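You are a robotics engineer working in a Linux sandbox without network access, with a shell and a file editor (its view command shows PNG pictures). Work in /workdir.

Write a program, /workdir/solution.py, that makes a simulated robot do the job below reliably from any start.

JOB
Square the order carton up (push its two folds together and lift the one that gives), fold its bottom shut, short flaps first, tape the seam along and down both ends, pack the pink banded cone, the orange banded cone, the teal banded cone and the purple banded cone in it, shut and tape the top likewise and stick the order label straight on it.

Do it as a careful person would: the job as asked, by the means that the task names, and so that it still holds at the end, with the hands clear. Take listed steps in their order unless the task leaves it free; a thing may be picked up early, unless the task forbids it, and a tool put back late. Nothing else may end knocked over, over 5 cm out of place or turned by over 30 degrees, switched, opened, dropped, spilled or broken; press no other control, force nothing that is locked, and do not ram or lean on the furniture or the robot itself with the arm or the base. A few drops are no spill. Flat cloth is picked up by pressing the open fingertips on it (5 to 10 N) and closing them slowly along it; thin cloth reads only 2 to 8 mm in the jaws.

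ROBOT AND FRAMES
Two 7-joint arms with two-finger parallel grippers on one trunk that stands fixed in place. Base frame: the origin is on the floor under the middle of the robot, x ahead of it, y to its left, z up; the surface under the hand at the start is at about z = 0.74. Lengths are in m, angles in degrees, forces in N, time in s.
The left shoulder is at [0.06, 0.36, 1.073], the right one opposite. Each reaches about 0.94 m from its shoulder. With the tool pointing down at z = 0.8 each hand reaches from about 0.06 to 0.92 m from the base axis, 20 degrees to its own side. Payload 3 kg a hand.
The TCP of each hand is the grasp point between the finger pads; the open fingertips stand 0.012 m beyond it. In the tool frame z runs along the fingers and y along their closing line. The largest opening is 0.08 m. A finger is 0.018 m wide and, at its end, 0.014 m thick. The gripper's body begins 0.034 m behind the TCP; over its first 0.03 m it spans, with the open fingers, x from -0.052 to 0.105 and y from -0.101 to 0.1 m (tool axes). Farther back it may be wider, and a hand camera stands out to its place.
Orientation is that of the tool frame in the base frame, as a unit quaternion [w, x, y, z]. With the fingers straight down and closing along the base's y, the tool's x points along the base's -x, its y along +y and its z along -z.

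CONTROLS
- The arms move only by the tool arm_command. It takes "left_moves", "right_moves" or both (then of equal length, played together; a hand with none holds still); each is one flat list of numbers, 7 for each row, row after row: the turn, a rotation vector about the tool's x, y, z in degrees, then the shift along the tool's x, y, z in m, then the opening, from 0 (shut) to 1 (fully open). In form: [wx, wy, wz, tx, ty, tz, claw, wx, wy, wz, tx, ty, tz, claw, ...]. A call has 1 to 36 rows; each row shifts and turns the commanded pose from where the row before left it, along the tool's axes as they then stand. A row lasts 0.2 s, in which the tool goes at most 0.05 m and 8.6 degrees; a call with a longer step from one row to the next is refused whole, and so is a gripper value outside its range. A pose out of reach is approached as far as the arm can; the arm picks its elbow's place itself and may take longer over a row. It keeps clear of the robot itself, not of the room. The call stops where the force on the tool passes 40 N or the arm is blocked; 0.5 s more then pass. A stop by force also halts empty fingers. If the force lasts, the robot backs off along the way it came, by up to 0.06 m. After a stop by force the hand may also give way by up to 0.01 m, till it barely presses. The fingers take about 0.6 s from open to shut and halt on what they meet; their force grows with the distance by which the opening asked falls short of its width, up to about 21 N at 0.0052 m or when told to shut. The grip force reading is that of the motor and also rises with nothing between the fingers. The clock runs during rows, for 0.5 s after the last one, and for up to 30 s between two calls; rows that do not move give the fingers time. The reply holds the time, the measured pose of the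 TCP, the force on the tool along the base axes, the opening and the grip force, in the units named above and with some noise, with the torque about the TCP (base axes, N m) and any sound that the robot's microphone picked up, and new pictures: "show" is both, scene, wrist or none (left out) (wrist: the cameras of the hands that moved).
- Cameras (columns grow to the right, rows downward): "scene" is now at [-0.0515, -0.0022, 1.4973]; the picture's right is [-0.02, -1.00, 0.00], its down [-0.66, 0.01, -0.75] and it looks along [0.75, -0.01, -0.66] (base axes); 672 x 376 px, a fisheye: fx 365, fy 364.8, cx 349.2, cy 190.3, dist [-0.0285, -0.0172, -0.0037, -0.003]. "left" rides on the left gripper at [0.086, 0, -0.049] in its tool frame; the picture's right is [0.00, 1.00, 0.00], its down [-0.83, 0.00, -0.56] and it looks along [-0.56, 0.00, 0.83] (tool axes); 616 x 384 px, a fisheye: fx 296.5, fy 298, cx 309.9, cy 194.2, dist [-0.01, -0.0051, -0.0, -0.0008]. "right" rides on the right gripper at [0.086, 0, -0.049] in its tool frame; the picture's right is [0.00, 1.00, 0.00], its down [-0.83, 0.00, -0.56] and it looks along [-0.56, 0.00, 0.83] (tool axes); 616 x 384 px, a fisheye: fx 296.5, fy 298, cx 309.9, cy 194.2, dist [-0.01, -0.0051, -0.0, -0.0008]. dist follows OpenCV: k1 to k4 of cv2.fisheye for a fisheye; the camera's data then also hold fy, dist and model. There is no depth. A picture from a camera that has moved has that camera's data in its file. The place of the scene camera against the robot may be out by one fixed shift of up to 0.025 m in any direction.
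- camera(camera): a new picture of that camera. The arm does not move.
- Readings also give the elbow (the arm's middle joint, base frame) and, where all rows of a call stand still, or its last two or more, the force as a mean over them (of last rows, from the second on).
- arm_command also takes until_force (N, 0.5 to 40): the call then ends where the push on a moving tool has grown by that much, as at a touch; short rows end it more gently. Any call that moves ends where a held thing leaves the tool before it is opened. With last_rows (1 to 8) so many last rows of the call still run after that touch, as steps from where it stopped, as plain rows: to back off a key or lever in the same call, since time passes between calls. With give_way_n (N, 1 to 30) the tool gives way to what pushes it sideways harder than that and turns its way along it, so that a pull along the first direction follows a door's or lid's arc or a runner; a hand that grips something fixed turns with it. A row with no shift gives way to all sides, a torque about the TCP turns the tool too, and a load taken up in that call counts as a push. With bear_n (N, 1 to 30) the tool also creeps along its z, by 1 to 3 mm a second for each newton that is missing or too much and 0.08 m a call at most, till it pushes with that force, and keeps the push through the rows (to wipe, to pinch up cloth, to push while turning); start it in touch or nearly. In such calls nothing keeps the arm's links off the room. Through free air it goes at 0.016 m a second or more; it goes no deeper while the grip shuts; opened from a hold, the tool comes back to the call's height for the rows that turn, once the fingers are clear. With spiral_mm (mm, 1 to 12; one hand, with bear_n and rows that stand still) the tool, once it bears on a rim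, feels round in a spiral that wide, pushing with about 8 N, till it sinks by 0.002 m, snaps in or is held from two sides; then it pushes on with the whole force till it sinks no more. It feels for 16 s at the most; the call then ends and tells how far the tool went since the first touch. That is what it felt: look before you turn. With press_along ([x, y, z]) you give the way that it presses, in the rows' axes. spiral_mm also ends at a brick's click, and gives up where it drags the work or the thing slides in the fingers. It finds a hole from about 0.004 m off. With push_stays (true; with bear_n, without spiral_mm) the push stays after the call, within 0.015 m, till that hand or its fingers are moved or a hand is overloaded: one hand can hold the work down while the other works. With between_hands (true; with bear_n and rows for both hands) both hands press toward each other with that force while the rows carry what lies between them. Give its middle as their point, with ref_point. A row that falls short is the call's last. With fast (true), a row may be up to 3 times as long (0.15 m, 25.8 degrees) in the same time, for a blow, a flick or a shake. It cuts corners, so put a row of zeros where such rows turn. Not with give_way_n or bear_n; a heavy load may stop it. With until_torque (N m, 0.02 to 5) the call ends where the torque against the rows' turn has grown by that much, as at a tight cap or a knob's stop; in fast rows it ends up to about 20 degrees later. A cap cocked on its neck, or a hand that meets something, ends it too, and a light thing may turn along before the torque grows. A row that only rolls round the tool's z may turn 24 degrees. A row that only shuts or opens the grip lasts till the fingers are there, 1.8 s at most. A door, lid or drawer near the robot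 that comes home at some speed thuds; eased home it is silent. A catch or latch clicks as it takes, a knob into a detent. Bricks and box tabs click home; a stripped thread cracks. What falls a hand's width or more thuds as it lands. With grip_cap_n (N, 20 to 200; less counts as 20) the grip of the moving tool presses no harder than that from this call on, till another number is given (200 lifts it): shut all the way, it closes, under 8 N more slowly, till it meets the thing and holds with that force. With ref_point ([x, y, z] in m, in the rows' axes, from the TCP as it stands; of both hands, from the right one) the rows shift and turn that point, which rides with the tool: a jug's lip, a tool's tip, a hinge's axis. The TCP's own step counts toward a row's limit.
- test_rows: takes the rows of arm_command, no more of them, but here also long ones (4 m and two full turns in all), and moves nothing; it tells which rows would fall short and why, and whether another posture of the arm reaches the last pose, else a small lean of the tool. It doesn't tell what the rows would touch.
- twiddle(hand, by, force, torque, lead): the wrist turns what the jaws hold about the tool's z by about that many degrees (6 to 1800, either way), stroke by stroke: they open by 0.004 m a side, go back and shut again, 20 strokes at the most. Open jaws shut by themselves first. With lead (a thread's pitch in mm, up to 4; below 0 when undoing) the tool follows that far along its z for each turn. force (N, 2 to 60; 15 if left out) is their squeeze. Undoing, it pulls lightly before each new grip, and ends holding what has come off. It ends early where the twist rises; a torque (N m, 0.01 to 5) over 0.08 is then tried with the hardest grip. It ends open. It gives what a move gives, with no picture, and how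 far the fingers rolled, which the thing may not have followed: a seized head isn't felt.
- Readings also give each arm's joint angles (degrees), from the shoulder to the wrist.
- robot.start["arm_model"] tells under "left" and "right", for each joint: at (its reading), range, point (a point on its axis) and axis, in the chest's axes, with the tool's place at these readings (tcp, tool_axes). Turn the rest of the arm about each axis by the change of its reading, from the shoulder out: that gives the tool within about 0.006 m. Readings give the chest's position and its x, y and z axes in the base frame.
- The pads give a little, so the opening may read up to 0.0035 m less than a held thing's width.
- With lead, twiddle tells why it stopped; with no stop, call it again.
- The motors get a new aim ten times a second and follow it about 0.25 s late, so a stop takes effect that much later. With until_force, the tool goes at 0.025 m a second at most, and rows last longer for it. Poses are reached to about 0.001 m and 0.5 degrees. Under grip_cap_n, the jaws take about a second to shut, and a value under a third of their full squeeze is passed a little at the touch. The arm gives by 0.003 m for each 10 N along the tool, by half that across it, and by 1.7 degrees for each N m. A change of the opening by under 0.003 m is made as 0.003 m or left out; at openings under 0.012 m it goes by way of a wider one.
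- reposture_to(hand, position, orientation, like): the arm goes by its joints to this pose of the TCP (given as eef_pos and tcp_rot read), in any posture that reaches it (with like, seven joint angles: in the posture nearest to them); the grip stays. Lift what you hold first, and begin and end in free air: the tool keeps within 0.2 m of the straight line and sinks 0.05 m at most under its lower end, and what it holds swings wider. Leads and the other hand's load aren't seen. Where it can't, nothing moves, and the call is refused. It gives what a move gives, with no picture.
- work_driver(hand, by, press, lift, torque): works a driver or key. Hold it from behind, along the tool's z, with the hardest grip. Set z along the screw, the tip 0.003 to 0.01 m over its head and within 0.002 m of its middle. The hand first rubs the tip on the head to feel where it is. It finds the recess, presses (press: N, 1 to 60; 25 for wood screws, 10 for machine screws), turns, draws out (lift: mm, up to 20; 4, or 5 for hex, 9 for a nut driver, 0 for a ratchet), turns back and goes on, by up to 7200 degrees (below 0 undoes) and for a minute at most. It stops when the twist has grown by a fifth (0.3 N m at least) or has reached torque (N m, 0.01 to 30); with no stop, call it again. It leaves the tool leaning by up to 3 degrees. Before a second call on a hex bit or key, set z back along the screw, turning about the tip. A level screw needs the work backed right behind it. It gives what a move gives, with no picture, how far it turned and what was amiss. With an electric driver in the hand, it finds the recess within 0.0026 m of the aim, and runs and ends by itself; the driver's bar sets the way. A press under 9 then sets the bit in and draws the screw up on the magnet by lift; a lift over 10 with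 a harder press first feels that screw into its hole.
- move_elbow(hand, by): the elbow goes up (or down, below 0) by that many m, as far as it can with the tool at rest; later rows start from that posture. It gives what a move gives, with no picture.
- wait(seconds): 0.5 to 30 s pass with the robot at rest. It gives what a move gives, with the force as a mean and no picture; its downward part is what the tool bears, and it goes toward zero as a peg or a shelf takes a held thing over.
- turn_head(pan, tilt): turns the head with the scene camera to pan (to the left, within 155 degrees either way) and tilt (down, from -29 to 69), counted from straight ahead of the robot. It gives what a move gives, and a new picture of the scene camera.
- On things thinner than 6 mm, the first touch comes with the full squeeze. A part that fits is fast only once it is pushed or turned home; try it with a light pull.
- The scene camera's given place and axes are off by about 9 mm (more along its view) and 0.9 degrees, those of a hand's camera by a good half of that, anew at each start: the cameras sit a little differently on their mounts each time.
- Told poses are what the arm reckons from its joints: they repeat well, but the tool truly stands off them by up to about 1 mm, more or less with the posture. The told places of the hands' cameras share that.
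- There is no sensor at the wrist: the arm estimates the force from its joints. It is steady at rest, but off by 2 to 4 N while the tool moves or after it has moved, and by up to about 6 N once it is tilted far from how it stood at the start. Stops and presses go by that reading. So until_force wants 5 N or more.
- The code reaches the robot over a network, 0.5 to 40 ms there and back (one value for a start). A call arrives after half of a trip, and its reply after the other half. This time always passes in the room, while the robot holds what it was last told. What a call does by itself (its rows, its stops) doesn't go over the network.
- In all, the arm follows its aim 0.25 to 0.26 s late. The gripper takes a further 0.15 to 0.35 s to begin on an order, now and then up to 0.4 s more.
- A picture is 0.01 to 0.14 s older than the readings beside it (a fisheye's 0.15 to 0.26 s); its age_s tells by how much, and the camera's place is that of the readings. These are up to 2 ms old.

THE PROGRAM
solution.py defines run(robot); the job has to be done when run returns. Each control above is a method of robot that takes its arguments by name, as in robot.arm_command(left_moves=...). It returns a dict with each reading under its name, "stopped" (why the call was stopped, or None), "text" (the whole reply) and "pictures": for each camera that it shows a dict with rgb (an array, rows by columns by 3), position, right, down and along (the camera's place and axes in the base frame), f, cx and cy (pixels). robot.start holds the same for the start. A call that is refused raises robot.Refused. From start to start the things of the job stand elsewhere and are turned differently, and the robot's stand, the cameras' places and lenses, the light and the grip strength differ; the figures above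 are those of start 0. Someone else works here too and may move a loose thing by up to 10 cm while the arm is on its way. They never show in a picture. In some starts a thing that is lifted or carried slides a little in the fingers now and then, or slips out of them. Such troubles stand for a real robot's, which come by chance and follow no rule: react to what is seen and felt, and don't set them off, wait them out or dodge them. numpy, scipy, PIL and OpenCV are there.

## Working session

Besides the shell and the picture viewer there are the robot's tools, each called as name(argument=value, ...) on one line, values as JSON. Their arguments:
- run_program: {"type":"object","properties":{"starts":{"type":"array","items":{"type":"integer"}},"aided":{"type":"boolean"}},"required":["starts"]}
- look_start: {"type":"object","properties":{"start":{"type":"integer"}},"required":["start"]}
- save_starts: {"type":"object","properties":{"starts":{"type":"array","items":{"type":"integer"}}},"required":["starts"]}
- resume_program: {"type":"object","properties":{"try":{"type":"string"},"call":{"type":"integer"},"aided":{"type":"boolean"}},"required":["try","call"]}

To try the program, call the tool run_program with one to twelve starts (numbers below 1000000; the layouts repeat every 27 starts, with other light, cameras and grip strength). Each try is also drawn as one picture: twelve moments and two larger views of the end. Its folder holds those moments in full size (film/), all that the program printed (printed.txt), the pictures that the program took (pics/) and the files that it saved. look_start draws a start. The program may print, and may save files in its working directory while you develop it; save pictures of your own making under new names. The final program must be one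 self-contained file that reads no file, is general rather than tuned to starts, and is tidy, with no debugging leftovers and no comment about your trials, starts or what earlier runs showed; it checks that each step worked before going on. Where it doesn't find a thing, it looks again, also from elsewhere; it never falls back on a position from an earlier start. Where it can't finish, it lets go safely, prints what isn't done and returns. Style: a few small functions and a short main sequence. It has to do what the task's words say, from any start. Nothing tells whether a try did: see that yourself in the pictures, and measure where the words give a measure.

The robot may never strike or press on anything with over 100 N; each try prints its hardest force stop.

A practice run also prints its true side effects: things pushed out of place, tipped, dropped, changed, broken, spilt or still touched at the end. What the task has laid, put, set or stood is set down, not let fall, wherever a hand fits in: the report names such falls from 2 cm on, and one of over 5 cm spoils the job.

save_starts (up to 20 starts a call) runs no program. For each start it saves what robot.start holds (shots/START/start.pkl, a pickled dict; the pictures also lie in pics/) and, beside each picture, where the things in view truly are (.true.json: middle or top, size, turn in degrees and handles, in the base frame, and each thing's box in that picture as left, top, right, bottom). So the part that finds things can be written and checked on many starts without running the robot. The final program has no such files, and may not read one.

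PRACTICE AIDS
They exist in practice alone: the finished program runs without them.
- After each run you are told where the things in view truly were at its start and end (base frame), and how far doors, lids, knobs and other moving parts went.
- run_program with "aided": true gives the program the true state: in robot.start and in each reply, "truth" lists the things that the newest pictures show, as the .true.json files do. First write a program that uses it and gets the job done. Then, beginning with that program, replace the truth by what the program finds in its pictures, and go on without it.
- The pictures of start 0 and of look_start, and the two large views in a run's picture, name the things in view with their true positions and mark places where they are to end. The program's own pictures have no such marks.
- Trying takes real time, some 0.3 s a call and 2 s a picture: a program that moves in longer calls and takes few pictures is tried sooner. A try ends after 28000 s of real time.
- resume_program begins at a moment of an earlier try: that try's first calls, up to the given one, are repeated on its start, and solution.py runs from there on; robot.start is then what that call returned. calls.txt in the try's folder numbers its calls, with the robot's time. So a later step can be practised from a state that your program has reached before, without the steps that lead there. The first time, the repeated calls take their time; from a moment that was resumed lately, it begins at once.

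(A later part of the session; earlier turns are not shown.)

```bash
cd /workdir; ls runs/118_start4057 | grep -E "p18[0-9]|p17[0-9]"; ls runs/118_start4057/pics | tail -60 | head -40; grep -nE "DROPPED|MOVED|WAY" runs/118_start4057/log.txt; sed -n 355,400p runs/118_start4057/log.txt | cut -c1-200
```

```text
p170_surveys.survey_right.pkl
p171_surveys.survey_left.pkl
p172_surveys.survey_right.pkl
p173_surveys.survey_left.pkl
p174_surveys.survey_right.pkl
p175_recover_cone.overhead_right.pkl
p176_recover_cone.overhead_right.pkl
p177_surveys.survey_left.pkl
p178_surveys.survey_right.pkl
p179_surveys.survey_left.pkl
p180_surveys.survey_right.pkl
p181_surveys.survey_left.pkl
p182_surveys.survey_right.pkl
p183_recover_cone.overhead_right.pkl
p184_recover_cone.overhead_right.pkl
p185_bring.look_left.pkl
p186_bring.look_right.pkl
p187_pick_cone.approach_right.pkl
p188_approach.look_right.pkl
p189_approach.look_right.pkl
873_right.json
873_right.png
878_right.json
878_right.png
883_right.json
883_right.png
887_right.json
887_right.png
894_left.json
894_left.png
896_right.json
896_right.png
899_left.json
899_left.png
901_right.json
901_right.png
904_left.json
904_left.png
906_right.json
906_right.png
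912_left.json
912_left.png
914_right.json
914_right.png
921_left.json
921_left.png
923_right.json
923_right.png
926_left.json
926_left.png
928_right.json
928_right.png
931_left.json
931_left.png
933_right.json
933_right.png
939_right.json
939_right.png
943_right.json
943_right.png
25:  MOVED pick_cone/approach purple banded cone [ 653. -453.  787.   -0.    0.] [ 542. -600.  787.   -0.    0.]
37:  MOVED pick_cone/approach teal banded cone [ 554. -250.  787.   -0.    0.] [ 654. -599.  787.   -0.    0.]
49:  MOVED pick_cone/approach orange banded cone [ 635. -274.  787.   -0.    0.] [ 583. -700.  787.   -0.    0.]
62:  MOVED slide_flat/look pink banded cone [ 880. -230.  787.    0.    0.] [ 693. -701.  787.    0.    0.]
229:DROPPED pink 594,21,20.2 [ 0.7113 -0.1298  1.044 ]
230:  MOVED pack/overhead pink banded cone [ 693. -701.  787.    0.    0.] [ 789. -109.  758.    0.   95.]
244:WAY 788,-111,14.0 s0.022 claw 0.85 False [ 0.89 -0.42  0.17] 0.1
257:  MOVED surveys/survey pink banded cone [ 789. -109.  758.    0.   95.] [ 548. -807.  758.   -0.   95.]
264:WAY 549,-810,96.1 s0.022 claw 0.85 True [ 0.9   0.42 -0.14] 0.4
293:  MOVED surveys/survey pink banded cone [ 548. -807.  758.   -0.   95.] [ 562. -820.  758.   -0.   95.]
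300:WAY 563,-823,115.0 s0.022 claw 0.85 True [ 0.94  0.   -0.34] 0.2
320:  MOVED surveys/survey pink banded cone [ 562. -820.  758.   -0.   95.] [ 855. -732.  758.   -0.   95.]
446:WAY 856,-725,-2.5 s-0.022 claw 0.62 False [-0.98  0.   -0.17] 2.3
472:WAY 851,-730,150.1 s0.022 claw 0.85 True [ 0.94  0.   -0.34] 0.3
485:  MOVED bring/look pink banded cone [ 855. -732.  758.   -0.   95.] [ 422. -847.   18.   -0.   95.]
[705 1207] look/fly | r 732,-525,1183 e-97,53,-2 a0 F0,-1,0 o68 !q-4,51,-4,26,-24,116,-12 
  SHORT look/fly right  row 6 (row 6: the arm is stretched; short by 0.044 m and 0.0 degrees)
  SHORT look/fly right  row 1 (row 1: the arm is stretched; short by 0.043 m and 0.0 degrees)
[711 1215] look/fly | r 697,-491,1176 e-198,91,1 a0 F-1,-2,1 o68 !q-1,51,-5,26,-24,127,-10 
[711 1215] look/fly | r 697,-491,1176 e-198,91,1 a0 F-1,-2,1 o68 !q-1,51,-5,26,-24,127,-10 
  fit approach/look [108, 109] pink 836,-704,-6.6 a90 c0.41 s0.52 guess 840,-720,0.0
  fit approach/look [108, 109, 110] pink 833,-709,20.3 a90 c0.38 s0.51 guess 840,-720,0.0
[724 1234] pack/overhead | r 592,8,1110 e1,0,0 a0 F-1,-2,1 o68 
  fit bring/look [119, 120] card 591,17,20.6 a-49 c1.00 s0.54 guess 591,17,20.6 true 591,16,21.2 btf=-48 bw=88 ftf=-48 ltf=-25 lw=92 rtf=-24 rw=92
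  plan regain_cone/bring 612,17,15.1 cost 0.08 here 0.25
  SHORT overhead/fly right  row 9 (row 9: the arm is stretched; short by 0.04 m and 0.0 degrees)
  SHORT overhead/fly right  row 1 (row 1: the arm is stretched; short by 0.041 m and 0.0 degrees)
[776 1298] overhead/fly | r 710,-654,1085 e-130,155,56 a0 F-1,-1,1 o80 !q-34,59,0,27,34,113,64 
[776 1298] overhead/fly | r 710,-654,1085 e-130,155,56 a0 F-1,-1,1 o80 !q-34,59,0,27,34,113,64 
  SHORT recover_cone/overhead right  row 1 (row 1: the arm is stretched; short by 0.038 m and 4.0 degrees)
  SHORT recover_cone/overhead right  row 1 (row 1: the arm is stretched; short by 0.038 m and 4.0 degrees)
[780 1301] recover_cone/overhead | r 712,-655,1084 e-129,76,43 a15 F0,-1,0 o80 !q-35,59,2,27,31,113,64 
[780 1301] recover_cone/overhead | r 712,-655,1084 e-129,76,43 a15 F0,-1,0 o80 !q-35,59,2,27,31,113,64 
  fit regain_cone/recover_cone [127, 128] pink white 857,-723,-3.4 a0 c0.69 s0.51 guess 840,-720,0.0
  SHORT fly/clear right  row 1 (row 1: the arm is stretched; short by 0.019 m and 0.0 degrees)
  fit bring/look [129, 130] card 590,17,20.6 a-49 c0.99 s0.54 guess 591,17,20.6 true 591,16,21.2 btf=-48 bw=88 ftf=-48 ltf=-25 lw=92 rtf=-24 rw=92
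  plan regain_cone/bring 590,16,20.7 cost 0.88 here 0.88
AGAIN the pink cone could not be packed
  SHORT pick_cone/fly right  row 10 (row 10: the arm is stretched; short by 0.022 m and 0.0 degrees)
  SHORT pick_cone/fly right  row 1 (row 1: the arm is stretched; short by 0.036 m and 0.0 degrees)
[795 1328] pick_cone/fly | r 770,-654,980 e-70,66,50 a0 F-2,-1,0 o68 !q-22,65,-8,29,15,95,-136 
[795 1328] pick_cone/fly | r 770,-654,980 e-70,66,50 a0 F-2,-1,0 o68 !q-22,65,-8,29,15,95,-136 
  SHORT pick_cone/approach right  row 1 (row 1: the arm is stretched; short by 0.033 m and 0.0 degrees)
  SHORT pick_cone/approach right  row 1 (row 1: the arm is stretched; short by 0.033 m and 0.0 degrees)
[797 1329] pick_cone/approach | r 771,-655,978 e-69,65,99 a0 F-2,-1,0 o68 !q-23,67,-7,25,14,96,-136 
[797 1329] pick_cone/approach | r 771,-655,978 e-69,65,99 a0 F-2,-1,0 o68 !q-23,67,-7,25,14,96,-136 
  fit pick_cone/approach [131] pink 818,-719,0.0 a0 c0.15 s0.38 guess 840,-720,0.0
  SHORT fly/clear right  row 1 (row 1: the arm is stretched; short by 0.029 m and 0.0 degrees)
  SHORT look/fly right  row 7 (row 7: the arm is stretched; short by 0.028 m and 0.0 degrees)
  SHORT look/fly right  row 1 (row 1: the arm is stretched; short by 0.036 m and 0.0 degrees)
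[804 1341] look/fly | r 732,-526,1182 e-96,52,-3 a0 F-2,-3,1 o68 !q-4,51,-6,25,-22,116,-12 
[804 1341] look/fly | r 732,-526,1182 e-96,52,-3 a0 F-2,-3,1 o68 !q-4,51,-6,25,-22,116,-12 
  SHORT look/fly right  row 6 (row 6: the arm is stretched; short by 0.044 m and 0.0 degrees)
  SHORT look/fly right  row 1 (row 1: the arm is stretched; short by 0.043 m and 0.0 degrees)
[810 1349] look/fly | r 698,-491,1176 e-198,91,1 a0 F-2,-1,0 o68 !q0,50,-8,27,-22,126,-11 
[810 1349] look/fly | r 698,-491,1176 e-198,91,1 a0 F-2,-1,0 o68 !q0,50,-8,27,-22,126,-11 
  fit approach/look [132, 133] pink 835,-705,-5.0 a90 c0.40 s0.52 guess 840,-720,0.0
  fit approach/look [132, 133, 134] pink 834,-708,28.6 a90 c0.39 s0.51 guess 840,-720,0.0
[823 1368] pack/overhead | r 591,9,1111 e0,0,1 a0 F-2,-2,0 o68 
  fit bring/look [143, 144] card 591,17,20.5 a-49 c1.00 s0.54 guess 590,17,20.6 true 591,16,21.2 btf=-48 bw=88 ftf=-48 ltf=-25 lw=92 rtf=-24 rw=92
  plan regain_cone/bring 612,17,15.1 cost 0.08 here 0.26
```

```bash
cd /workdir; sed -n 229,345p runs/118_start4057/log.txt | cut -c1-190 | grep -v SHORT
```

```text
DROPPED pink 594,21,20.2 [ 0.7113 -0.1298  1.044 ]
  MOVED pack/overhead pink banded cone [ 693. -701.  787.    0.    0.] [ 789. -109.  758.    0.   95.]
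[448 790] pack/overhead | r 594,11,1110 e0,-1,0 a0 F-1,-2,0 o0 
  fit bring/look [67, 68] card 594,21,20.2 a-49 c1.00 s0.54 guess 594,21,20.2 true 594,20,20.4 btf=-48 bw=88 ftf=-49 ltf=-25 lw=92 rtf=-24 rw=92
  plan regain_cone/bring 606,91,17.2 cost 0.86 here 1.41
[481 833] bring/carry | r 635,-92,900 e0,0,0 a0 F-1,-3,3 o56 
[482 835] bring/carry | r 635,-92,900 e0,0,0 a0 F-1,-3,3 o3 
[483 838] bring/carry | r 642,-24,920 e1,0,0 a0 F0,-3,0 o3 
[484 839] bring/carry | r 642,-23,900 e0,1,0 a0 F0,-1,3 o3 
[485 840] bring/carry | r 641,-24,900 e0,0,0 a0 F0,-1,2 o40 
[486 842] bring/carry | r 650,-52,926 e0,1,0 a0 F0,-2,1 o40 
  fit bring/look [69, 70] card 606,92,17.2 a-49 c1.00 s0.54 guess 606,91,17.2 true 606,91,17.5 btf=-48 bw=88 ftf=-48 ltf=-25 lw=92 rtf=-24 rw=92
  plan regain_cone/bring 606,92,17.2 cost 0.71 here 0.71
[519 887] recover_cone/overhead | r 800,-120,1042 e0,1,1 a0 F0,-2,1 o80 
  fit regain_cone/recover_cone [77, 78] pink white 788,-111,14.0 a0 c0.92 s0.67 guess 800,-110,0.0
WAY 788,-111,14.0 s0.022 claw 0.85 False [ 0.89 -0.42  0.17] 0.1
[525 902] move_fallen/move_fallen | r 810,-104,849 e1,1,1 a0 F-1,-1,0 o68 
[526 907] move_fallen/lift_cone | r 810,-105,758 e0,0,0 a0 F-1,-2,2 o68 
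[527 909] move_fallen/lift_cone | r 810,-105,758 e0,0,0 a0 F-1,-2,2 o35 
[528 910] move_fallen/lift_cone | r 810,-105,873 e0,1,0 a0 F-2,-1,-1 o35 
[532 924] put_cone/put_cone | r 542,-778,898 e0,0,0 a0 F-1,-2,0 o34 
[533 925] put_cone/put_cone | r 543,-778,806 e1,0,1 a0 F-2,-2,0 o34 
[534 927] put_cone/put_cone | r 542,-778,771 e0,0,14 a0 F-1,0,1 o34 STOP stopped in row 2 (right hand): the force on the tool changed by as muc
[535 928] put_cone/put_cone | r 543,-778,760 e1,0,3 a0 F-1,-1,3 o34 STOP stopped in row 1 (right hand): the force on the tool changed by as muc
[536 930] put_cone/put_cone | r 542,-778,759 e-1,-1,-1 a0 F-1,0,3 o48 
[537 932] put_cone/put_cone | r 542,-778,759 e-1,0,-1 a0 F-1,0,3 o64 
[538 933] put_cone/put_cone | r 543,-778,900 e0,0,0 a0 F0,-2,0 o64 
AGAIN the pink cone could not be stood up again
  MOVED surveys/survey pink banded cone [ 789. -109.  758.    0.   95.] [ 548. -807.  758.   -0.   95.]
[561 969] overhead/fly | r 546,-841,1038 e-4,28,9 a0 F0,-2,2 o80 !q-49,62,-12,26,35,121,43 
[561 969] overhead/fly | r 546,-841,1038 e-4,28,9 a0 F0,-2,2 o80 !q-49,62,-12,26,35,121,43 
[564 972] recover_cone/overhead | r 550,-790,1042 e0,0,0 a0 F-1,-2,0 o80 
  fit regain_cone/recover_cone [85, 86] pink white 549,-810,96.1 a0 c0.98 s0.67 guess 550,-780,0.0
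WAY 549,-810,96.1 s0.022 claw 0.85 True [ 0.9   0.42 -0.14] 0.4
[570 982] move_fallen/move_fallen | r 546,-787,848 e0,0,0 a0 F0,-1,-1 o68 
[571 986] move_fallen/lift_cone | r 546,-787,758 e-1,0,0 a0 F0,0,2 o68 
[572 987] move_fallen/lift_cone | r 546,-787,759 e0,0,1 a0 F-1,0,2 o35 
[573 988] move_fallen/lift_cone | r 546,-787,873 e0,1,0 a0 F-2,-2,0 o35 
[578 1002] put_cone/put_cone | r 792,-708,968 e-2,2,18 a1 F-1,-3,2 o35 !q-44,82,15,26,71,91,73 
[578 1002] put_cone/put_cone | r 792,-708,968 e-2,2,18 a1 F-1,-3,2 o35 !q-44,82,15,26,71,91,73 
[580 1004] put_cone/put_cone | r 788,-706,943 e-6,4,86 a0 F0,-1,3 o35 !q-44,85,17,24,68,91,72 
[580 1004] put_cone/put_cone | r 788,-706,943 e-6,4,86 a0 F0,-1,3 o35 !q-44,85,17,24,68,91,72 
[582 1007] put_cone/put_cone | r 785,-705,920 e-9,5,111 a1 F0,-1,3 o35 !q-45,85,18,26,68,90,70 
[582 1007] put_cone/put_cone | r 785,-705,920 e-9,5,111 a1 F0,-1,3 o35 !q-45,85,18,26,68,90,70 
[584 1009] put_cone/put_cone | r 784,-705,912 e-10,5,103 a1 F0,-1,3 o35 !q-45,87,19,25,66,90,70 
[584 1009] put_cone/put_cone | r 784,-705,912 e-10,5,103 a1 F0,-1,3 o35 !q-45,87,19,25,66,90,70 
[585 1013] put_cone/put_cone | r 546,-788,898 e-1,0,0 a1 F0,0,0 o26 STOP stopped in row 15 (right hand): the held thing left the tool; the comm heard: thud
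[586 1014] put_cone/put_cone | r 547,-787,805 e0,0,0 a0 F-2,-2,2 o0 
[587 1016] put_cone/put_cone | r 546,-787,783 e0,0,26 a0 F-1,-1,2 o0 !q-74,47,34,106,-50,34,50 STOP stopped in row 2 (right hand): the force on the tool changed by as muc
[588 1017] put_cone/put_cone | r 547,-787,783 e0,0,26 a0 F-1,-1,2 o0 !q-74,47,34,106,-50,34,50 STOP stopped in row 1 (right hand): the force on the tool changed by as muc
[589 1018] put_cone/put_cone | r 546,-787,782 e0,0,-1 a0 F-1,-1,1 o48 
[590 1019] put_cone/put_cone | r 546,-787,782 e0,0,-1 a0 F-1,-1,1 o64 
[591 1020] put_cone/put_cone | r 546,-787,922 e0,0,-1 a0 F0,-2,0 o64 
AGAIN the pink cone could not be stood up again
  MOVED surveys/survey pink banded cone [ 548. -807.  758.   -0.   95.] [ 562. -820.  758.   -0.   95.]
[614 1056] overhead/fly | r 546,-841,1038 e-4,28,9 a0 F0,0,1 o80 !q-50,62,-10,28,33,120,42 
[614 1056] overhead/fly | r 546,-841,1038 e-4,28,9 a0 F0,0,1 o80 !q-50,62,-10,28,33,120,42 
[617 1059] recover_cone/overhead | r 550,-793,1042 e0,-2,0 a0 F0,-1,2 o80 
  fit regain_cone/recover_cone [93, 94] pink white 563,-823,115.0 a0 c0.98 s0.70 guess 550,-780,0.0
WAY 563,-823,115.0 s0.022 claw 0.85 True [ 0.94  0.   -0.34] 0.2
[623 1070] move_fallen/move_fallen | r 554,-802,849 e0,0,1 a0 F0,-2,1 o68 
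[624 1075] move_fallen/lift_cone | r 554,-802,758 e0,0,0 a0 F0,-2,2 o68 
[625 1076] move_fallen/lift_cone | r 554,-802,758 e0,0,0 a0 F0,-2,2 o36 
[626 1078] move_fallen/lift_cone | r 554,-802,872 e0,0,-1 a0 F0,-1,0 o36 
[630 1090] put_cone/put_cone | r 793,-709,950 e-1,1,0 a0 F0,-1,2 o35 
[632 1093] put_cone/put_cone | r 791,-708,919 e-3,1,62 a1 F0,-2,1 o35 !q-40,82,2,25,72,89,72 
[632 1093] put_cone/put_cone | r 791,-708,919 e-3,1,62 a1 F0,-2,1 o35 !q-40,82,2,25,72,89,72 
[634 1095] put_cone/put_cone | r 787,-708,896 e-7,2,87 a1 F0,-2,2 o0 !q-41,85,5,24,70,88,71 STOP stopped in row 1 (right hand): the held thing left the tool; the comma heard: thud
[634 1095] put_cone/put_cone | r 787,-708,896 e-7,2,87 a1 F0,-2,2 o0 !q-41,85,5,24,70,88,71 STOP stopped in row 1 (right hand): the held thing left the tool; the comma heard: thud
[636 1097] put_cone/put_cone | r 785,-706,875 e-9,4,66 a1 F-2,-2,1 o0 !q-41,85,6,25,68,87,70 
[636 1097] put_cone/put_cone | r 785,-706,875 e-9,4,66 a1 F-2,-2,1 o0 !q-41,85,6,25,68,87,70 
[637 1101] put_cone/put_cone | r 554,-801,899 e0,1,1 a0 F-1,-2,1 o0 
AGAIN the pink cone could not be stood up again
  MOVED surveys/survey pink banded cone [ 562. -820.  758.   -0.   95.] [ 855. -732.  758.   -0.   95.]
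[660 1137] overhead/fly | r 710,-655,1085 e-130,154,56 a0 F-2,-2,1 o80 !q-34,61,-1,24,34,114,65 
[660 1137] overhead/fly | r 710,-655,1085 e-130,154,56 a0 F-2,-2,1 o80 !q-34,61,-1,24,34,114,65 
[664 1140] recover_cone/overhead | r 711,-656,1084 e-129,75,42 a15 F0,-2,2 o80 !q-35,59,2,27,31,112,64 
[664 1140] recover_cone/overhead | r 711,-656,1084 e-129,75,42 a15 F0,-2,2 o80 !q-35,59,2,27,31,112,64 
  fit regain_cone/recover_cone [101, 102] pink white 857,-723,-5.5 a0 c0.69 s0.50 guess 840,-720,0.0
  fit bring/look [103, 104] card 601,103,17.5 a-49 c0.98 s0.52 guess 606,92,17.2 true 602,103,17.5 btf=-48 bw=88 ftf=-48 ltf=-25 lw=92 rtf=-24 rw=92
  plan regain_cone/bring 590,16,20.8 cost 1.06 here 4.62
[679 1164] bring/carry | r 637,-12,900 e0,0,0 a0 F-1,-3,1 o56 
[680 1166] bring/carry | r 637,-12,900 e0,0,0 a0 F-1,-3,2 o3 
[681 1168] bring/carry | r 633,-96,921 e0,0,0 a0 F-1,1,1 o3 
[682 1170] bring/carry | r 633,-96,900 e0,0,0 a0 F-1,-1,3 o3 
[683 1171] bring/carry | r 633,-96,900 e0,0,0 a0 F-1,-1,3 o40 
[684 1172] bring/carry | r 643,-124,927 e0,0,0 a0 F-1,-1,1 o40 
  fit bring/look [105, 106] card 591,17,20.6 a-49 c1.00 s0.53 guess 590,16,20.8 true 591,16,21.2 btf=-48 bw=88 ftf=-48 ltf=-25 lw=92 rtf=-24 rw=92
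  plan regain_cone/bring 590,16,20.8 cost 0.88 here 0.88
AGAIN the pink cone could not be packed
[696 1193] pick_cone/fly | r 769,-654,980 e-71,66,50 a0 F-1,-3,0 o68 !q-24,64,-4,30,11,94,-136 
[696 1193] pick_cone/fly | r 769,-654,980 e-71,66,50 a0 F-1,-3,0 o68 !q-24,64,-4,30,11,94,-136 
```

```bash
cd /workdir; cat src/a_core.py | sed -n 1,292p
```

```text
"""Squares up the order carton, tapes its bottom, packs four cones, tapes its top and labels it."""
import re
from collections import namedtuple
from contextlib import suppress
from functools import reduce
from itertools import combinations, product

import cv2
import numpy as np
from scipy import ndimage
from scipy.spatial.transform import Rotation

X, Y, Z = np.eye(3)
SIDE = {"left": 1, "right": -1}
TABLE = 0.74
CRUISE = 1.13                    # a hand at this height clears everything on the table
TIP = 0.012                      # the fingertips stand this far beyond the TCP
LENS = np.array([0.086, 0, -0.049])
LENS_AXES = np.array([[0, -0.8268, -0.5625], [1, 0, 0], [0, -0.5625, 0.8268]])


class Failed(Exception):
    """A step could not be done."""


# ---------------------------------------------------------------- geometry

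def vec(*values):
    return np.array(values, float)


def unit(v):
    return np.asarray(v, float) / np.linalg.norm(v)


def sin(degrees):
    return np.sin(np.radians(degrees))


def cos(degrees):
    return np.cos(np.radians(degrees))


def rot(axis, degrees):
    return Rotation.from_rotvec(unit(axis) * np.radians(degrees)).as_matrix()


def frame(z, x):
    """The tool's axes with the fingers along z and the camera's side toward x."""
    z = unit(z)
    x = unit(x - z * np.dot(x, z))
    return np.column_stack([x, np.cross(z, x), z])


def tip_pose(point, axes):
    return point - TIP * axes[:, 2], axes


def raised(pose, by):
    return pose[0] + Z * by, pose[1]


def pair(*poses):
    """A path of the left hand about a thing's middle, with the right hand opposite."""
    half = rot(Z, 180)
    return {"left": list(poses), "right": [(half @ point, half @ axes) for point, axes in poses]}


def above(paths, by):
    """The first pose of each path, raised."""
    return {hand: [raised(path[0], by)] for hand, path in paths.items()}


def joined(*parts):
    return {hand: [pose for part in parts for pose in part.get(hand, [])] for hand in SIDE
            if any(hand in part for part in parts)}


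def view_pose(eye, target, down):
    """The tool's pose that has its camera at eye, looking at target."""
    along = unit(target - eye)
    down = unit(down - along * np.dot(down, along))
    axes = np.column_stack([np.cross(down, along), down, along]) @ LENS_AXES.T
    return eye - axes @ LENS, frame(axes[:, 2], axes[:, 0])


class Spot(namedtuple("Spot", "x y yaw z", defaults=(0.0, TABLE))):
    """A level frame: s is its forward axis and t the one to its left."""

    @property
    def s(self):
        return vec(cos(self.yaw), sin(self.yaw), 0)

    @property
    def t(self):
        return vec(-sin(self.yaw), cos(self.yaw), 0)

    def at(self, s=0.0, t=0.0, z=0.0):
        return vec(self.x, self.y, self.z + z) + self.s * s + self.t * t

    def place(self, points):
        return self.at() + np.asarray(points) @ np.array([self.s, self.t, Z])

    def local(self, points):
        return (np.asarray(points) - self.at()) @ np.array([self.s, self.t, Z]).T

    def pose(self, pose):
        return self.place(pose[0]), rot(Z, self.yaw) @ pose[1]

    def paths(self, paths):
        return {hand: [self.pose(pose) for pose in path] for hand, path in paths.items()}

    def shifted(self, s=0.0, t=0.0, turn=0.0, z=0.0):
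        return Spot(*self.at(s, t)[:2], self.yaw + turn, self.z + z)

    def toward(self, other, part):
        return Spot(*(vec(*self) * (1 - part) + vec(*other) * part))

    def near(self, other, distance, degrees):
        return np.hypot(self.x - other.x, self.y - other.y) < distance and abs(self.yaw - other.yaw) < degrees


def between(start, end, count):
    return [start.toward(end, part) for part in np.linspace(0, 1, count + 1)[1:]]


# ---------------------------------------------------------------- the robot

class Arm:
    """The kinematics of one arm, to choose a posture that lasts through a whole path."""

    def __init__(self, start, hand):
        model, chest = start["arm_model"][hand], np.array(start["chest position"])
        self.home, self.limits = np.array(model["at"]), np.array(model["range"]) + [4, -4]
        self.points, self.axes = np.array(model["point"]) + chest, np.array([unit(a) for a in model["axis"]])
        self.tool = np.array(model["tcp"]) + chest, np.array(model["tool_axes"]).T

    def forward(self, joints):
        turn, shift, points, axes = np.eye(3), np.zeros(3), [], []
        steps = Rotation.from_rotvec(self.axes * np.radians(joints - self.home)[:, None]).as_matrix()
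        for axis, point, step in zip(self.axes, self.points, steps):
            points.append(turn @ point + shift)
            axes.append(turn @ axis)
            turn, shift = turn @ step, shift + turn @ (point - step @ point)
        return turn @ self.tool[0] + shift, turn @ self.tool[1], np.array(points), np.array(axes)

    def inverse(self, pose, joints):
        for _ in range(30):
            tcp, tool, points, axes = self.forward(joints)
            error = np.r_[pose[0] - tcp, 0.3 * Rotation.from_matrix(pose[1] @ tool.T).as_rotvec()]
            jacobian = np.vstack([np.cross(axes, tcp - points).T, 0.3 * axes.T])
            inverse = jacobian.T @ np.linalg.inv(jacobian @ jacobian.T + 1e-4 * np.eye(6))
            elbow_up = vec(0, 0, -0.3 * np.radians(joints[2]), 0, 0, 0, 0)
            step = np.degrees(inverse @ error + (np.eye(7) - inverse @ jacobian) @ elbow_up)
            joints = np.clip(joints + step * min(1, 25 / (np.abs(step).max() + 1e-9)), *self.limits.T)
            if np.abs(step).max() < 0.2:
                break
        return joints, np.linalg.norm(error)

    def posture(self, path):
        """The joint angles at the path's first pose from which the rest is the easiest."""
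        choices = []
        for seed in ((10, 15, 0, 115, roll, 60, spin) for roll in (-90, 0, 90) for spin in (-150, -45, 60)):
            joints = first = self.inverse(path[0], vec(*seed))[0]
            cost = 0
            for pose in path:
                joints, error = self.inverse(pose, joints)
                margin = min((joints - self.limits[:, 0]).min(), (self.limits[:, 1] - joints).min())
                cost += 100 * error + (abs(joints[2]) + abs(joints[4])) / 300 + max(0, 16 - margin) / 30
            choices.append((cost, list(first)))
        return min(choices)[1]


class Bot:
    """The robot, moved by poses (position, axes) in the base frame."""

    def __init__(self, robot):
        self.robot, self.reply, self.heard = robot, robot.start, ""
        self.arms = {hand: Arm(robot.start, hand) for hand in SIDE}
        self.aim = {hand: self.pose(hand) for hand in SIDE}
        self.claw = {hand: min(1.0, self.opening(hand) / 0.08) for hand in SIDE}
        self.mount = {hand: np.zeros(6) for hand in SIDE}
        self.white = {hand: np.zeros(3) for hand in SIDE}
        self.pinning = None      # the hand that has to stay where it is, holding the work

    def pose(self, hand):
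        w, *xyz = self.reply[hand + "_tcp_rot"]
        return vec(*self.reply[hand + "_eef_pos"]), Rotation.from_quat([*xyz, w]).as_matrix()

    def force(self, hand):
        return vec(*self.reply[hand + "_force"])

    def opening(self, hand):
        return self.reply[hand + "_opening"]

    def lag(self, hand):
        """How far the hand stands off its commanded place."""
        return self.pose(hand)[0] - self.aim[hand][0]

    def call(self, control, **arguments):
        self.reply = getattr(self.robot, control)(**arguments)
        self.heard += "".join(line for line in self.reply["text"].splitlines() if line.startswith("heard"))
        return not self.reply["stopped"]

    def rows(self, paths, step, turn):
        """Straight paths cut into rows of equal number: for each hand a list of (row, pose after it)."""
        now, rows = dict(self.aim), {hand: [] for hand in paths}
        for goals in zip(*paths.values()):
            legs = {hand: (goal[0] - now[hand][0], Rotation.from_matrix(now[hand][1].T @ goal[1]).as_rotvec())
                    for hand, goal in zip(paths, goals)}
            count = int(max(max(np.linalg.norm(shift) / step, np.degrees(np.linalg.norm(spin)) / turn)
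                            for shift, spin in legs.values()) * 0.999) + 1
            for hand, (shift, spin) in legs.items():
                for _ in range(count):
                    position, axes = now[hand]
                    now[hand] = position + shift / count, axes @ Rotation.from_rotvec(spin / count).as_matrix()
                    rows[hand].append(([*np.degrees(spin / count), *(axes.T @ shift / count), self.claw[hand]], now[hand]))
        return rows

    def move(self, paths, step=0.045, turn=8, claw=None, again=True, **options):
        """Plays a pose or a list of poses for each hand named; False if that was stopped."""
        paths = {hand: path if isinstance(path, list) else [path] for hand, path in paths.items()}
        if claw is not None:
            self.claw.update(dict.fromkeys(paths, claw))
        rows = self.rows(paths, step, turn)
        moves = {hand + "_moves": [float(v) for row, _ in rows[hand][:36] for v in row] for hand in rows}
        free = self.call("arm_command", **moves, **options)
        short = dict(re.findall(r"(left|right) hand out of reach.*?row (\d+)", self.reply["text"]))
        played = min(map(int, short.values()), default=36)    # a row that falls short ends the call for both hands
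        self.aim.update({hand: rows[hand][:played][-1][1] if free and hand not in short else self.pose(hand) for hand in rows})
        rest = {hand: [pose for _, pose in rows[hand][36:]] for hand in rows}
        if free and any(rest.values()):
            return self.move(rest, step, turn, **options)
        if free and short and again:
            return self.move({hand: path[-1] for hand, path in paths.items()}, step, turn, again=False, **options)
        return free

    def shift(self, shifts, **options):
        return self.move({hand: (self.aim[hand][0] + by, self.aim[hand][1]) for hand, by in shifts.items()}, **options)

    def grip(self, hand, claw):
        self.shift({hand: 0 * Z}, claw=claw)
        return self.opening(hand)

    def clear(self, busy=SIDE):
        """Takes the hands up and out to their own sides, above everything on the table; an idle one goes farther out."""
        self.move({hand: [raised(pose, max(0, CRUISE - pose[0][2])), (self.perch(hand, 0.27 if hand in busy else 0.45), pose[1])]
                   for hand, pose in self.aim.items() if hand != self.pinning})

    @staticmethod
    def perch(hand, aside):
        return vec(0.5, aside * SIDE[hand], 1.18)

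    def swing(self, hand, path):
        """Goes by the joints to the path's first pose, in a posture that suits the whole path; False if there is no way."""
        x, y, z, w = Rotation.from_matrix(path[0][1]).as_quat().tolist()
        with suppress(self.robot.Refused):
            free = self.call("reposture_to", hand=hand, position=path[0][0].tolist(), orientation=[w, x, y, z],
                             like=[float(v) for v in self.arms[hand].posture(path)])
            self.aim[hand] = path[0] if free else self.pose(hand)
            return True
        return False

    def fly(self, paths, claw=None):
        """Goes by way of the perch to the first pose of each path."""
        paths = {hand: path if isinstance(path, list) else [path] for hand, path in paths.items()}
        self.clear(paths)
        for hand, path in paths.items():
            pose = self.perch(hand, 0.27 if len(paths) > 1 else np.clip(path[0][0][1] * SIDE[hand], 0.1, 0.4)), path[0][1]
            if not self.swing(hand, [pose] + path):
                self.swing(hand, [(pose[0], frame(-Z, -X))])
                if not self.swing(hand, [pose] + path):
                    self.move({hand: pose})
        return self.move({hand: path[0] for hand, path in paths.items()}, claw=claw)

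    def press(self, ways, force, stiffness, reach):
        """Moves the hands along their ways till they push with that force; False if nothing resists within reach."""
        def push():
            return np.mean([-self.force(hand) @ way for hand, way in ways.items()])

        free, gone = push(), 0
        while push() - free < force - 1.5:
            step = (force - push() + free) / stiffness
            gone += step
            if gone > reach or not self.shift({hand: way * step for hand, way in ways.items()}, step=0.004):
                return False
        return True

    def picture(self, hand):
        self.call("wait", seconds=0.5)
        data = self.robot.camera(camera=hand)["pictures"][hand]
        return Picture(data, self.mount[hand], self.white[hand])
```

```bash
cd /workdir; cat src/b_see.py
```

```text
# ---------------------------------------------------------------- pictures

HUES = {"pink": (14, 11, 0.3), "orange": (-34, 11, 0.5), "teal": (182, 35, 0.15), "purple": (48, 24, 0.14),
        "red": (-7, 11, 0.4), "tape": (-60, 12, 0.55), "card": (-62, 9, 0.3), "wood": (-46, 9, 0.15)}
WOOD = vec(4.88, 4.67, 4.44)     # log of the table's colour in neutral light
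FINGER_ROW = 292                 # the fingers hide what is below this row of a hand's picture


def blur(image, width):
    return cv2.GaussianBlur(np.asarray(image, np.float32), (0, 0), width)


def level_grid(z, step, xs=(0.25, 1.0), ys=(-0.75, 0.7)):
    x, y = np.meshgrid(np.arange(*xs, step), np.arange(*ys, step), indexing="ij")
    return np.stack([x, y, np.full_like(x, z)], -1)


class Picture:
    """A fisheye picture; mount is the camera's true turn and shift from its told place, white its colour cast."""

    def __init__(self, data, mount, white):
        self.data, self.layers = data, {}
        self.colour = (np.log(np.asarray(data["rgb"], np.float32) + 4) - white).astype(np.float32)
        axes = np.array([data["right"], data["down"], data["along"]], float).T
        self.eye = np.array(data["position"]) + axes @ mount[3:]
        self.axes = axes @ Rotation.from_rotvec(mount[:3]).as_matrix()

    def pixels(self, points):
        seen = ((np.asarray(points) - self.eye) @ self.axes).astype(np.float32)
        radius = np.hypot(seen[..., :1], seen[..., 1:2]) + 1e-9
        angle = np.minimum(np.arctan2(radius, seen[..., 2:]), 1.5)
        stretch = np.polyval(np.float32([*self.data["dist"][::-1], 1]), angle * angle)
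        focal, centre = np.float32([[self.data["f"], self.data["fy"]], [self.data["cx"], self.data["cy"]]])
        return centre + focal * seen[..., :2] * (angle * stretch / radius)

    @staticmethod
    def read(image, pixels):
        """The image's values at the pixels; nan where it shows nothing of the room."""
        flat = np.resize(pixels, (pixels.size // 2000 + 1, 1000, 2))
        values = cv2.remap(image[:FINGER_ROW], flat, None, cv2.INTER_LINEAR, borderValue=[np.nan] * 4)
        return values.reshape(flat.size // 2, -1)[:pixels.size // 2].reshape(pixels.shape[:-1] + image.shape[2:])

    def sample(self, points, name=None):
        return self.read(self.colour if name is None else self.mask(name), self.pixels(points))

    def mask(self, name):
        if name not in self.layers:
            red, green, blue = cv2.split(blur(self.colour, 0.8))
            depth, hue = cv2.cartToPolar(red - green, blue - green, angleInDegrees=True)
            if name in HUES:
                middle, width, least = HUES[name]
                mask = (np.abs((hue - middle + 180) % 360 - 180) < width) & (depth > least)
            else:
                mask = (depth < 0.2) & (green > WOOD[1] + 0.25 if name == "white" else green < WOOD[1] + 0.25)
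            self.layers[name] = blur(mask, 0.8)
        return self.layers[name]

    def contrast(self, lines, width):
        """How strong an edge lies along each line (points on the last axis but one), from 0 to 1."""
        if width not in self.layers:
            image = np.dstack([self.colour, 0.4 * self.mask("card")])
            self.layers[width] = [slope * width for slope in np.gradient(blur(image, width), axis=(1, 0))]
        pixels = self.pixels(lines)
        along, middles = np.diff(pixels, axis=-2), (pixels[..., 1:, :] + pixels[..., :-1, :]) / 2
        along /= np.linalg.norm(along, axis=-1, keepdims=True) + 1e-6
        rightward, downward = (self.read(slope, middles) for slope in self.layers[width])
        strength = np.linalg.norm((rightward * along[..., 1:] - downward * along[..., :1]).mean(-2), axis=-1)
        return strength / (strength + 0.1)


def grain(picture, grid, width):
    """The table's grain on the grid, how it changes with the camera's mount, and where it is seen."""
    rays, grey = grid - picture.eye, np.nan_to_num(picture.sample(grid).mean(-1))
    wood = (-rays[..., 2] > 0.6 * np.linalg.norm(rays, axis=-1)) & (np.abs(grey - WOOD.mean()) < 0.55)
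    wood &= blur(np.nan_to_num(picture.sample(grid, "wood")), 1) > 0.5
    wood = ndimage.binary_erosion(wood, iterations=3)
    fine = [blur(grey * wood, w) / (blur(wood, w) + 1e-6) for w in (width, 3 * width)]
    slope = np.stack(np.gradient(fine[0] - fine[1], grid[1, 0, 0] - grid[0, 0, 0]), -1)
    pull = np.dstack([slope, -(slope * rays[..., :2]).sum(-1) / rays[..., 2]])
    change = -np.dstack([np.cross(rays, pull) @ picture.axes, pull @ picture.axes])
    return fine[0] - fine[1], change, wood & (blur(wood, 1.5 * width) > 0.9)


def calibrate(bot, shots):
    """Finds the hand cameras' colour casts and true mounts from the table in the shots (hand, camera's data)."""
    hands, prior = list(SIDE), np.tile([1 / 0.008] * 3 + [1 / 0.005] * 3, 2) ** 2
    for hand in hands:
        table = level_grid(TABLE, 0.01, (0.45, 0.8), (-0.7, 0.5))
        colours = [Picture(data, np.zeros(6), 0).sample(table) for owner, data in shots if owner == hand]
        bot.white[hand] = np.nanmedian(colours, (0, 1, 2)) - WOOD
    for step, width in [(0.006, 1.5)] * 4 + [(0.004, 1.0)] * 5 + [(0.003, 0.8)] * 5:
        grid = level_grid(TABLE, step)
        maps = [(hands.index(hand), *grain(Picture(data, bot.mount[hand], bot.white[hand]), grid, width))
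                for hand, data in shots]
        mounts = np.concatenate([bot.mount[hand] for hand in hands])
        normal, side = np.diag(prior), -prior * mounts
        for (a, fine_a, change_a, seen_a), (b, fine_b, change_b, seen_b) in combinations(maps, 2):
            both = seen_a & seen_b
            error, jacobian = (fine_a - fine_b)[both], np.zeros((both.sum(), 12))
            jacobian[:, 6 * a:6 * a + 6] += change_a[both]
            jacobian[:, 6 * b:6 * b + 6] -= change_b[both]
            weight = 0.02 / (0.012 ** 2 + error ** 2)
            normal, side = normal + jacobian.T * weight @ jacobian, side - jacobian.T @ (weight * error)
        bot.mount.update(zip(hands, (mounts + 1.6 * np.linalg.solve(normal, side)).reshape(2, 6)))


# ---------------------------------------------------------------- shapes

FLAP, LEAFLET_SLOPE = 0.075, 0.51
UPRIGHT, INVERTED = 0.123, 0.197               # height of the upper flaps' hinges, either way up
Shape = namedtuple("Shape", "patches lines")   # points of each colour, and edges, in a thing's own frame
Fit = namedtuple("Fit", "spot angle cover sharpness")


def anneal(score, low, high, count):
    """The best (x, y, yaw, angle) between low and high by score(tries, size), where size shrinks from 1."""
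    random = np.random.default_rng(1)
    tries = random.uniform(low, high, (count, 4))
    for size in 0.72 ** np.arange(13):
        best = tries[np.argsort(-score(tries, size))[:int(4 + 50 * size)]]
        steps = random.normal(size=(420, 4)) * [0.012, 0.012, 8, 12] * size
        tries = np.vstack([best, np.clip(np.resize(best, steps.shape) + steps, low, high)])
        tries[-80:, 3] = random.uniform(low[3], high[3], 80)
    return best[0]


def spread_out(points, tries):
    """Points of a thing's own frame at each of the tries."""
    turns = Rotation.from_euler("z", -tries[:, 2:3], degrees=True).as_matrix()
    return (points @ turns + np.insert(tries[:, None, :2], 2, TABLE, -1)).astype(np.float32)


def match(pictures, shapes, tries, width):
    """Score, colour cover and edge sharpness of tries of a shape that is given at the angles 0, 90 and 180."""
    along, across = cos(tries[:, 3]), sin(tries[:, 3])
    weights = np.column_stack([1 + along - across, 2 * across, 1 - along - across]) / 2

    def placed(parts):
        points = (weights @ np.reshape(parts, (3, -1))).reshape(len(tries), -1, 3)
        return spread_out(points, tries).reshape((len(tries),) + np.shape(parts)[1:])

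    def tally(values, even):
        seen = (~np.isnan(values)).sum((0, 2))
        return np.nansum(values - even, (0, 2)) / values.shape[2], np.nansum(values, (0, 2)) / np.maximum(seen, 1)

    patches = {name: placed([shape.patches[name] for shape in shapes]) for name in shapes[0].patches}
    score, cover = np.mean([tally(np.array([picture.sample(points, name) for picture in pictures]), 0.25)
                            for name, points in patches.items()], 0)
    if not width:
        return score, cover, 0 * cover
    lines = placed([shape.lines for shape in shapes])
    edge, sharpness = tally(np.array([picture.contrast(lines, width) for picture in pictures]), 0.2)
    return score * min(1, width ** 2 / 4) + 2 * edge, cover, sharpness


def locate(pictures, shape, guess, spread, angles=(0, 0)):
    """Where shape(angle) best fits the pictures, within spread (x, y, yaw) of the guess."""
    shapes, guess = [shape(angle) for angle in (0, 90, 180)], vec(*guess[:3])

    def search(reach, coarse):
        def score(tries, size):
            size *= coarse
            by_colour = size == 1 and all(spread[:2])
            return match(pictures, shapes, tries, 0 if by_colour else 4 if size > 0.3 else 2 if size > 0.1 else 1)[0]

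        low, high = vec(*guess - reach, angles[0]), vec(*guess + reach, angles[1])
        return anneal(score, low, high, int(np.clip(np.prod((high - low) / [0.02, 0.02, 20, 30] + 1), 1500, 9000)))

    found = np.array([search(spread, 1), search(np.minimum(spread, (0.015, 0.015, 5)), 0.2)])
    _, cover, sharpness, *best = max(np.column_stack([*match(pictures, shapes, found, 1), found]).tolist())
    return Fit(Spot(*best[:3]), best[3], cover, sharpness)


def outline(*corners, piece=0.04):
    """A run of straight edges, cut into lines of four points."""
    lines = []
    for a, b in zip(corners, corners[1:]):
        knots = np.linspace(a, b, max(1, round(np.linalg.norm(np.subtract(a, b)) / piece)) + 1)
        lines += [np.linspace(p, q, 4) for p, q in zip(knots, knots[1:])]
    return lines


def ring(centre, radius, count=8):
    angles = np.arange(count)[:, None] * 360 / count
    return centre + radius * (X * cos(angles) + Y * sin(angles))


def circle(centre, radius):
    points = ring(centre, radius, 18)
    return [np.roll(points, -n, 0)[:4] for n in range(0, 18, 3)]


def lattice(xs, ys, z):
    return [vec(x, y, z) for x in xs for y in ys]


def rectangle(xs, ys, z):
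    return outline(*[vec(xs[i], ys[j], z) for i, j in ((0, 0), (1, 0), (1, 1), (0, 1), (0, 0))])


def cone_shape(colour):
    yarn = np.vstack([ring(Z * 0.084, 0.013), ring(Z * 0.07, 0.014), ring(Z * 0.008, 0.018)])
    return lambda _: Shape({colour: yarn}, circle(Z * 0.085, 0.0165) + circle(Z * 0.095, 0.004))


def fallen_shape(colour):
    """A cone on its side, from its middle, with the tip toward s."""
    def arc(s, most=60):
        radius = 0.0192 - 0.097 * s
        return [vec(s, radius * sin(angle), 0.018 - 0.087 * s + radius * cos(angle)) for angle in np.linspace(-most, most, 4)]

    sides = [line for end in (0, 3) for line in outline(arc(-0.038, 90)[end], arc(0.036, 90)[end], piece=0.025)]
    yarn = [point for s in (-0.034, -0.02, 0.017, 0.031) for point in arc(s)]
    return lambda _: Shape({colour: yarn, "white": arc(-0.001, 40)}, sides + [arc(-0.0115), arc(0.0085)])


def gun_shape(side):
    """The tape gun lying with its roll up (side 1), from the middle of its roller, or turned over about its handle (-1)."""
    hub, top = vec(-0.105, 0.033 + 0.0258 * side, 0.055), 0.042 if side > 0 else 0.031
    core, rims = ring(hub, 0.028), circle(hub, 0.038) + circle(hub, 0.0535)
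    if side < 0:
        core, rims = core[5:], [line for line in rims if line[:, 1].mean() < hub[1]]
    return lambda _: Shape({"red": [*core, *lattice(np.linspace(-0.27, -0.18, 4), (0.027, 0.039), top - 0.002)]},
                           rims + rectangle((-0.292, -0.166), (0.022, 0.044), top))


def label_shape(_):
    """The label on its feeder."""
    white = lattice((-0.05, -0.038, 0, 0.025, 0.05), (-0.032, 0.032), 0.075)
    slate = lattice((-0.015, 0.02, 0.05), (-0.049, 0.049), 0.075) + lattice([0.07], (-0.04, 0, 0.04), 0.075)
    return Shape({"white": white, "slate": slate}, rectangle((-0.057, 0.057), (-0.038, 0.038), 0.075))


def leaflet_shape(_):
    """The standing leaflet's face, from the middle of its foot."""
    def face(t, height):
        return vec(LEAFLET_SLOPE * height, t, height)
    white = [face(t, 0.006) for t in np.linspace(-0.2, 0.2, 9)] + [face(t, h) for t in (-0.2, 0.2) for h in (0.05, 0.1, 0.15)]
    table = lattice([-0.012], np.linspace(-0.2, 0.2, 9), 0) + lattice([0], (-0.225, 0.225), 0)
    return Shape({"white": white, "wood": table},
                 outline(face(-0.21, 0.2), face(-0.21, 0), face(0.21, 0), face(0.21, 0.2)))


def table_shape(_):
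    """The table's front edge."""
    return Shape({"wood": lattice((0.01, 0.03, 0.06), np.linspace(-0.7, 0.45, 12), 0)},
                 outline(-0.7 * Y, 0.45 * Y, piece=0.06))


def lying_shape(angle):
    """The carton on its long wall, opened by that angle, from the middle of its flat outline."""
    left = vec(0, 0.182, 0.003)
    ridge = left + 0.152 * (Z * sin(angle) - Y * cos(angle)) + Z * 0.004
    right = ridge - Y * 0.212
    card = [a + (b - a) * k + X * s for a, b in ((left, ridge), (ridge, right)) for k in (0.08, 0.5, 0.92)
            for s in (-0.125, -0.04, 0.04, 0.125)]
    rim = [corner + X * s for s, corners in ((0.135, (left, ridge, right)), (-0.135, (right, ridge, left))) for corner in corners]
    return Shape({"card": card}, outline(*rim, rim[0]))


def corners(angle, height, out=0.0):
    """The corners of the standing carton whose walls meet at that angle."""
    across = X * cos(angle) + Y * sin(angle)
    return [X * (0.107 + out) * s + across * (0.077 + out) * t + Z * height for s, t in ((1, 1), (-1, 1), (-1, -1), (1, -1))]


def walls(angle, height):
    """The standing carton's upright folds and its foot."""
    foot = corners(angle, 0, 0.001)
    card = [corner + Z * z for corner in corners(angle, 0, -0.015) for z in (0.02, height / 2, height - 0.02)]
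    posts = [line for corner in foot for line in outline(corner, corner + Z * height, piece=0.06)]
    return Shape({"card": card}, outline(*foot, foot[0], piece=0.07) + posts)


def tube_shape(top):
    """The carton on end with its flaps straight up, its walls meeting at the angle."""
    def shape(angle):
        a, b, c, d = corners(angle, top + FLAP)
        card, lines = walls(angle, top)
        for start, end, lower in ((a, b, 0), (b, c, 0.004), (c, d, 0), (d, a, 0.004)):
            lines = lines + outline(start * 0.98 + end * 0.02 - Z * lower, end * 0.98 + start * 0.02 - Z * lower, piece=0.1)
        return Shape(card, lines)
    return shape


def flaps_shape(top, out):
    """The squared carton with its short (out is X) or long (out is Y) upper flaps folded inward by the angle."""
    def shape(angle):
        (card, lines), rim = walls(90, top), corners(90, top + 0.001, 0.001)
        lines = lines + outline(*rim, rim[0], piece=0.07)
        for way in (out, -out):
            hinge = way * [0.107, 0.077, 0] + Z * (top - 0.004 * abs(way[0]))
            along, flap = np.cross(Z, way) * [0.104, 0.073, 0], FLAP * (Z * cos(angle) - way * sin(angle))
            lines = lines + outline(hinge + along + flap, hinge - along + flap, piece=0.025)
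        return Shape(card, lines)
    return shape


def shut_shape(top):
    """The carton with its upper flaps shut."""
    card, lines = walls(90, top)
    rim = corners(90, top + 0.001, 0.001)
    return lambda _: Shape(card, lines + outline(*rim, rim[0]))


def stuck_shape(_):
    """The label on the carton's top."""
    white = lattice((-0.05, -0.038, 0, 0.025, 0.05), (-0.032, 0.032), UPRIGHT + 0.003)
    return Shape({"white": white}, rectangle((-0.057, 0.057), (-0.038, 0.038), UPRIGHT + 0.003))
```

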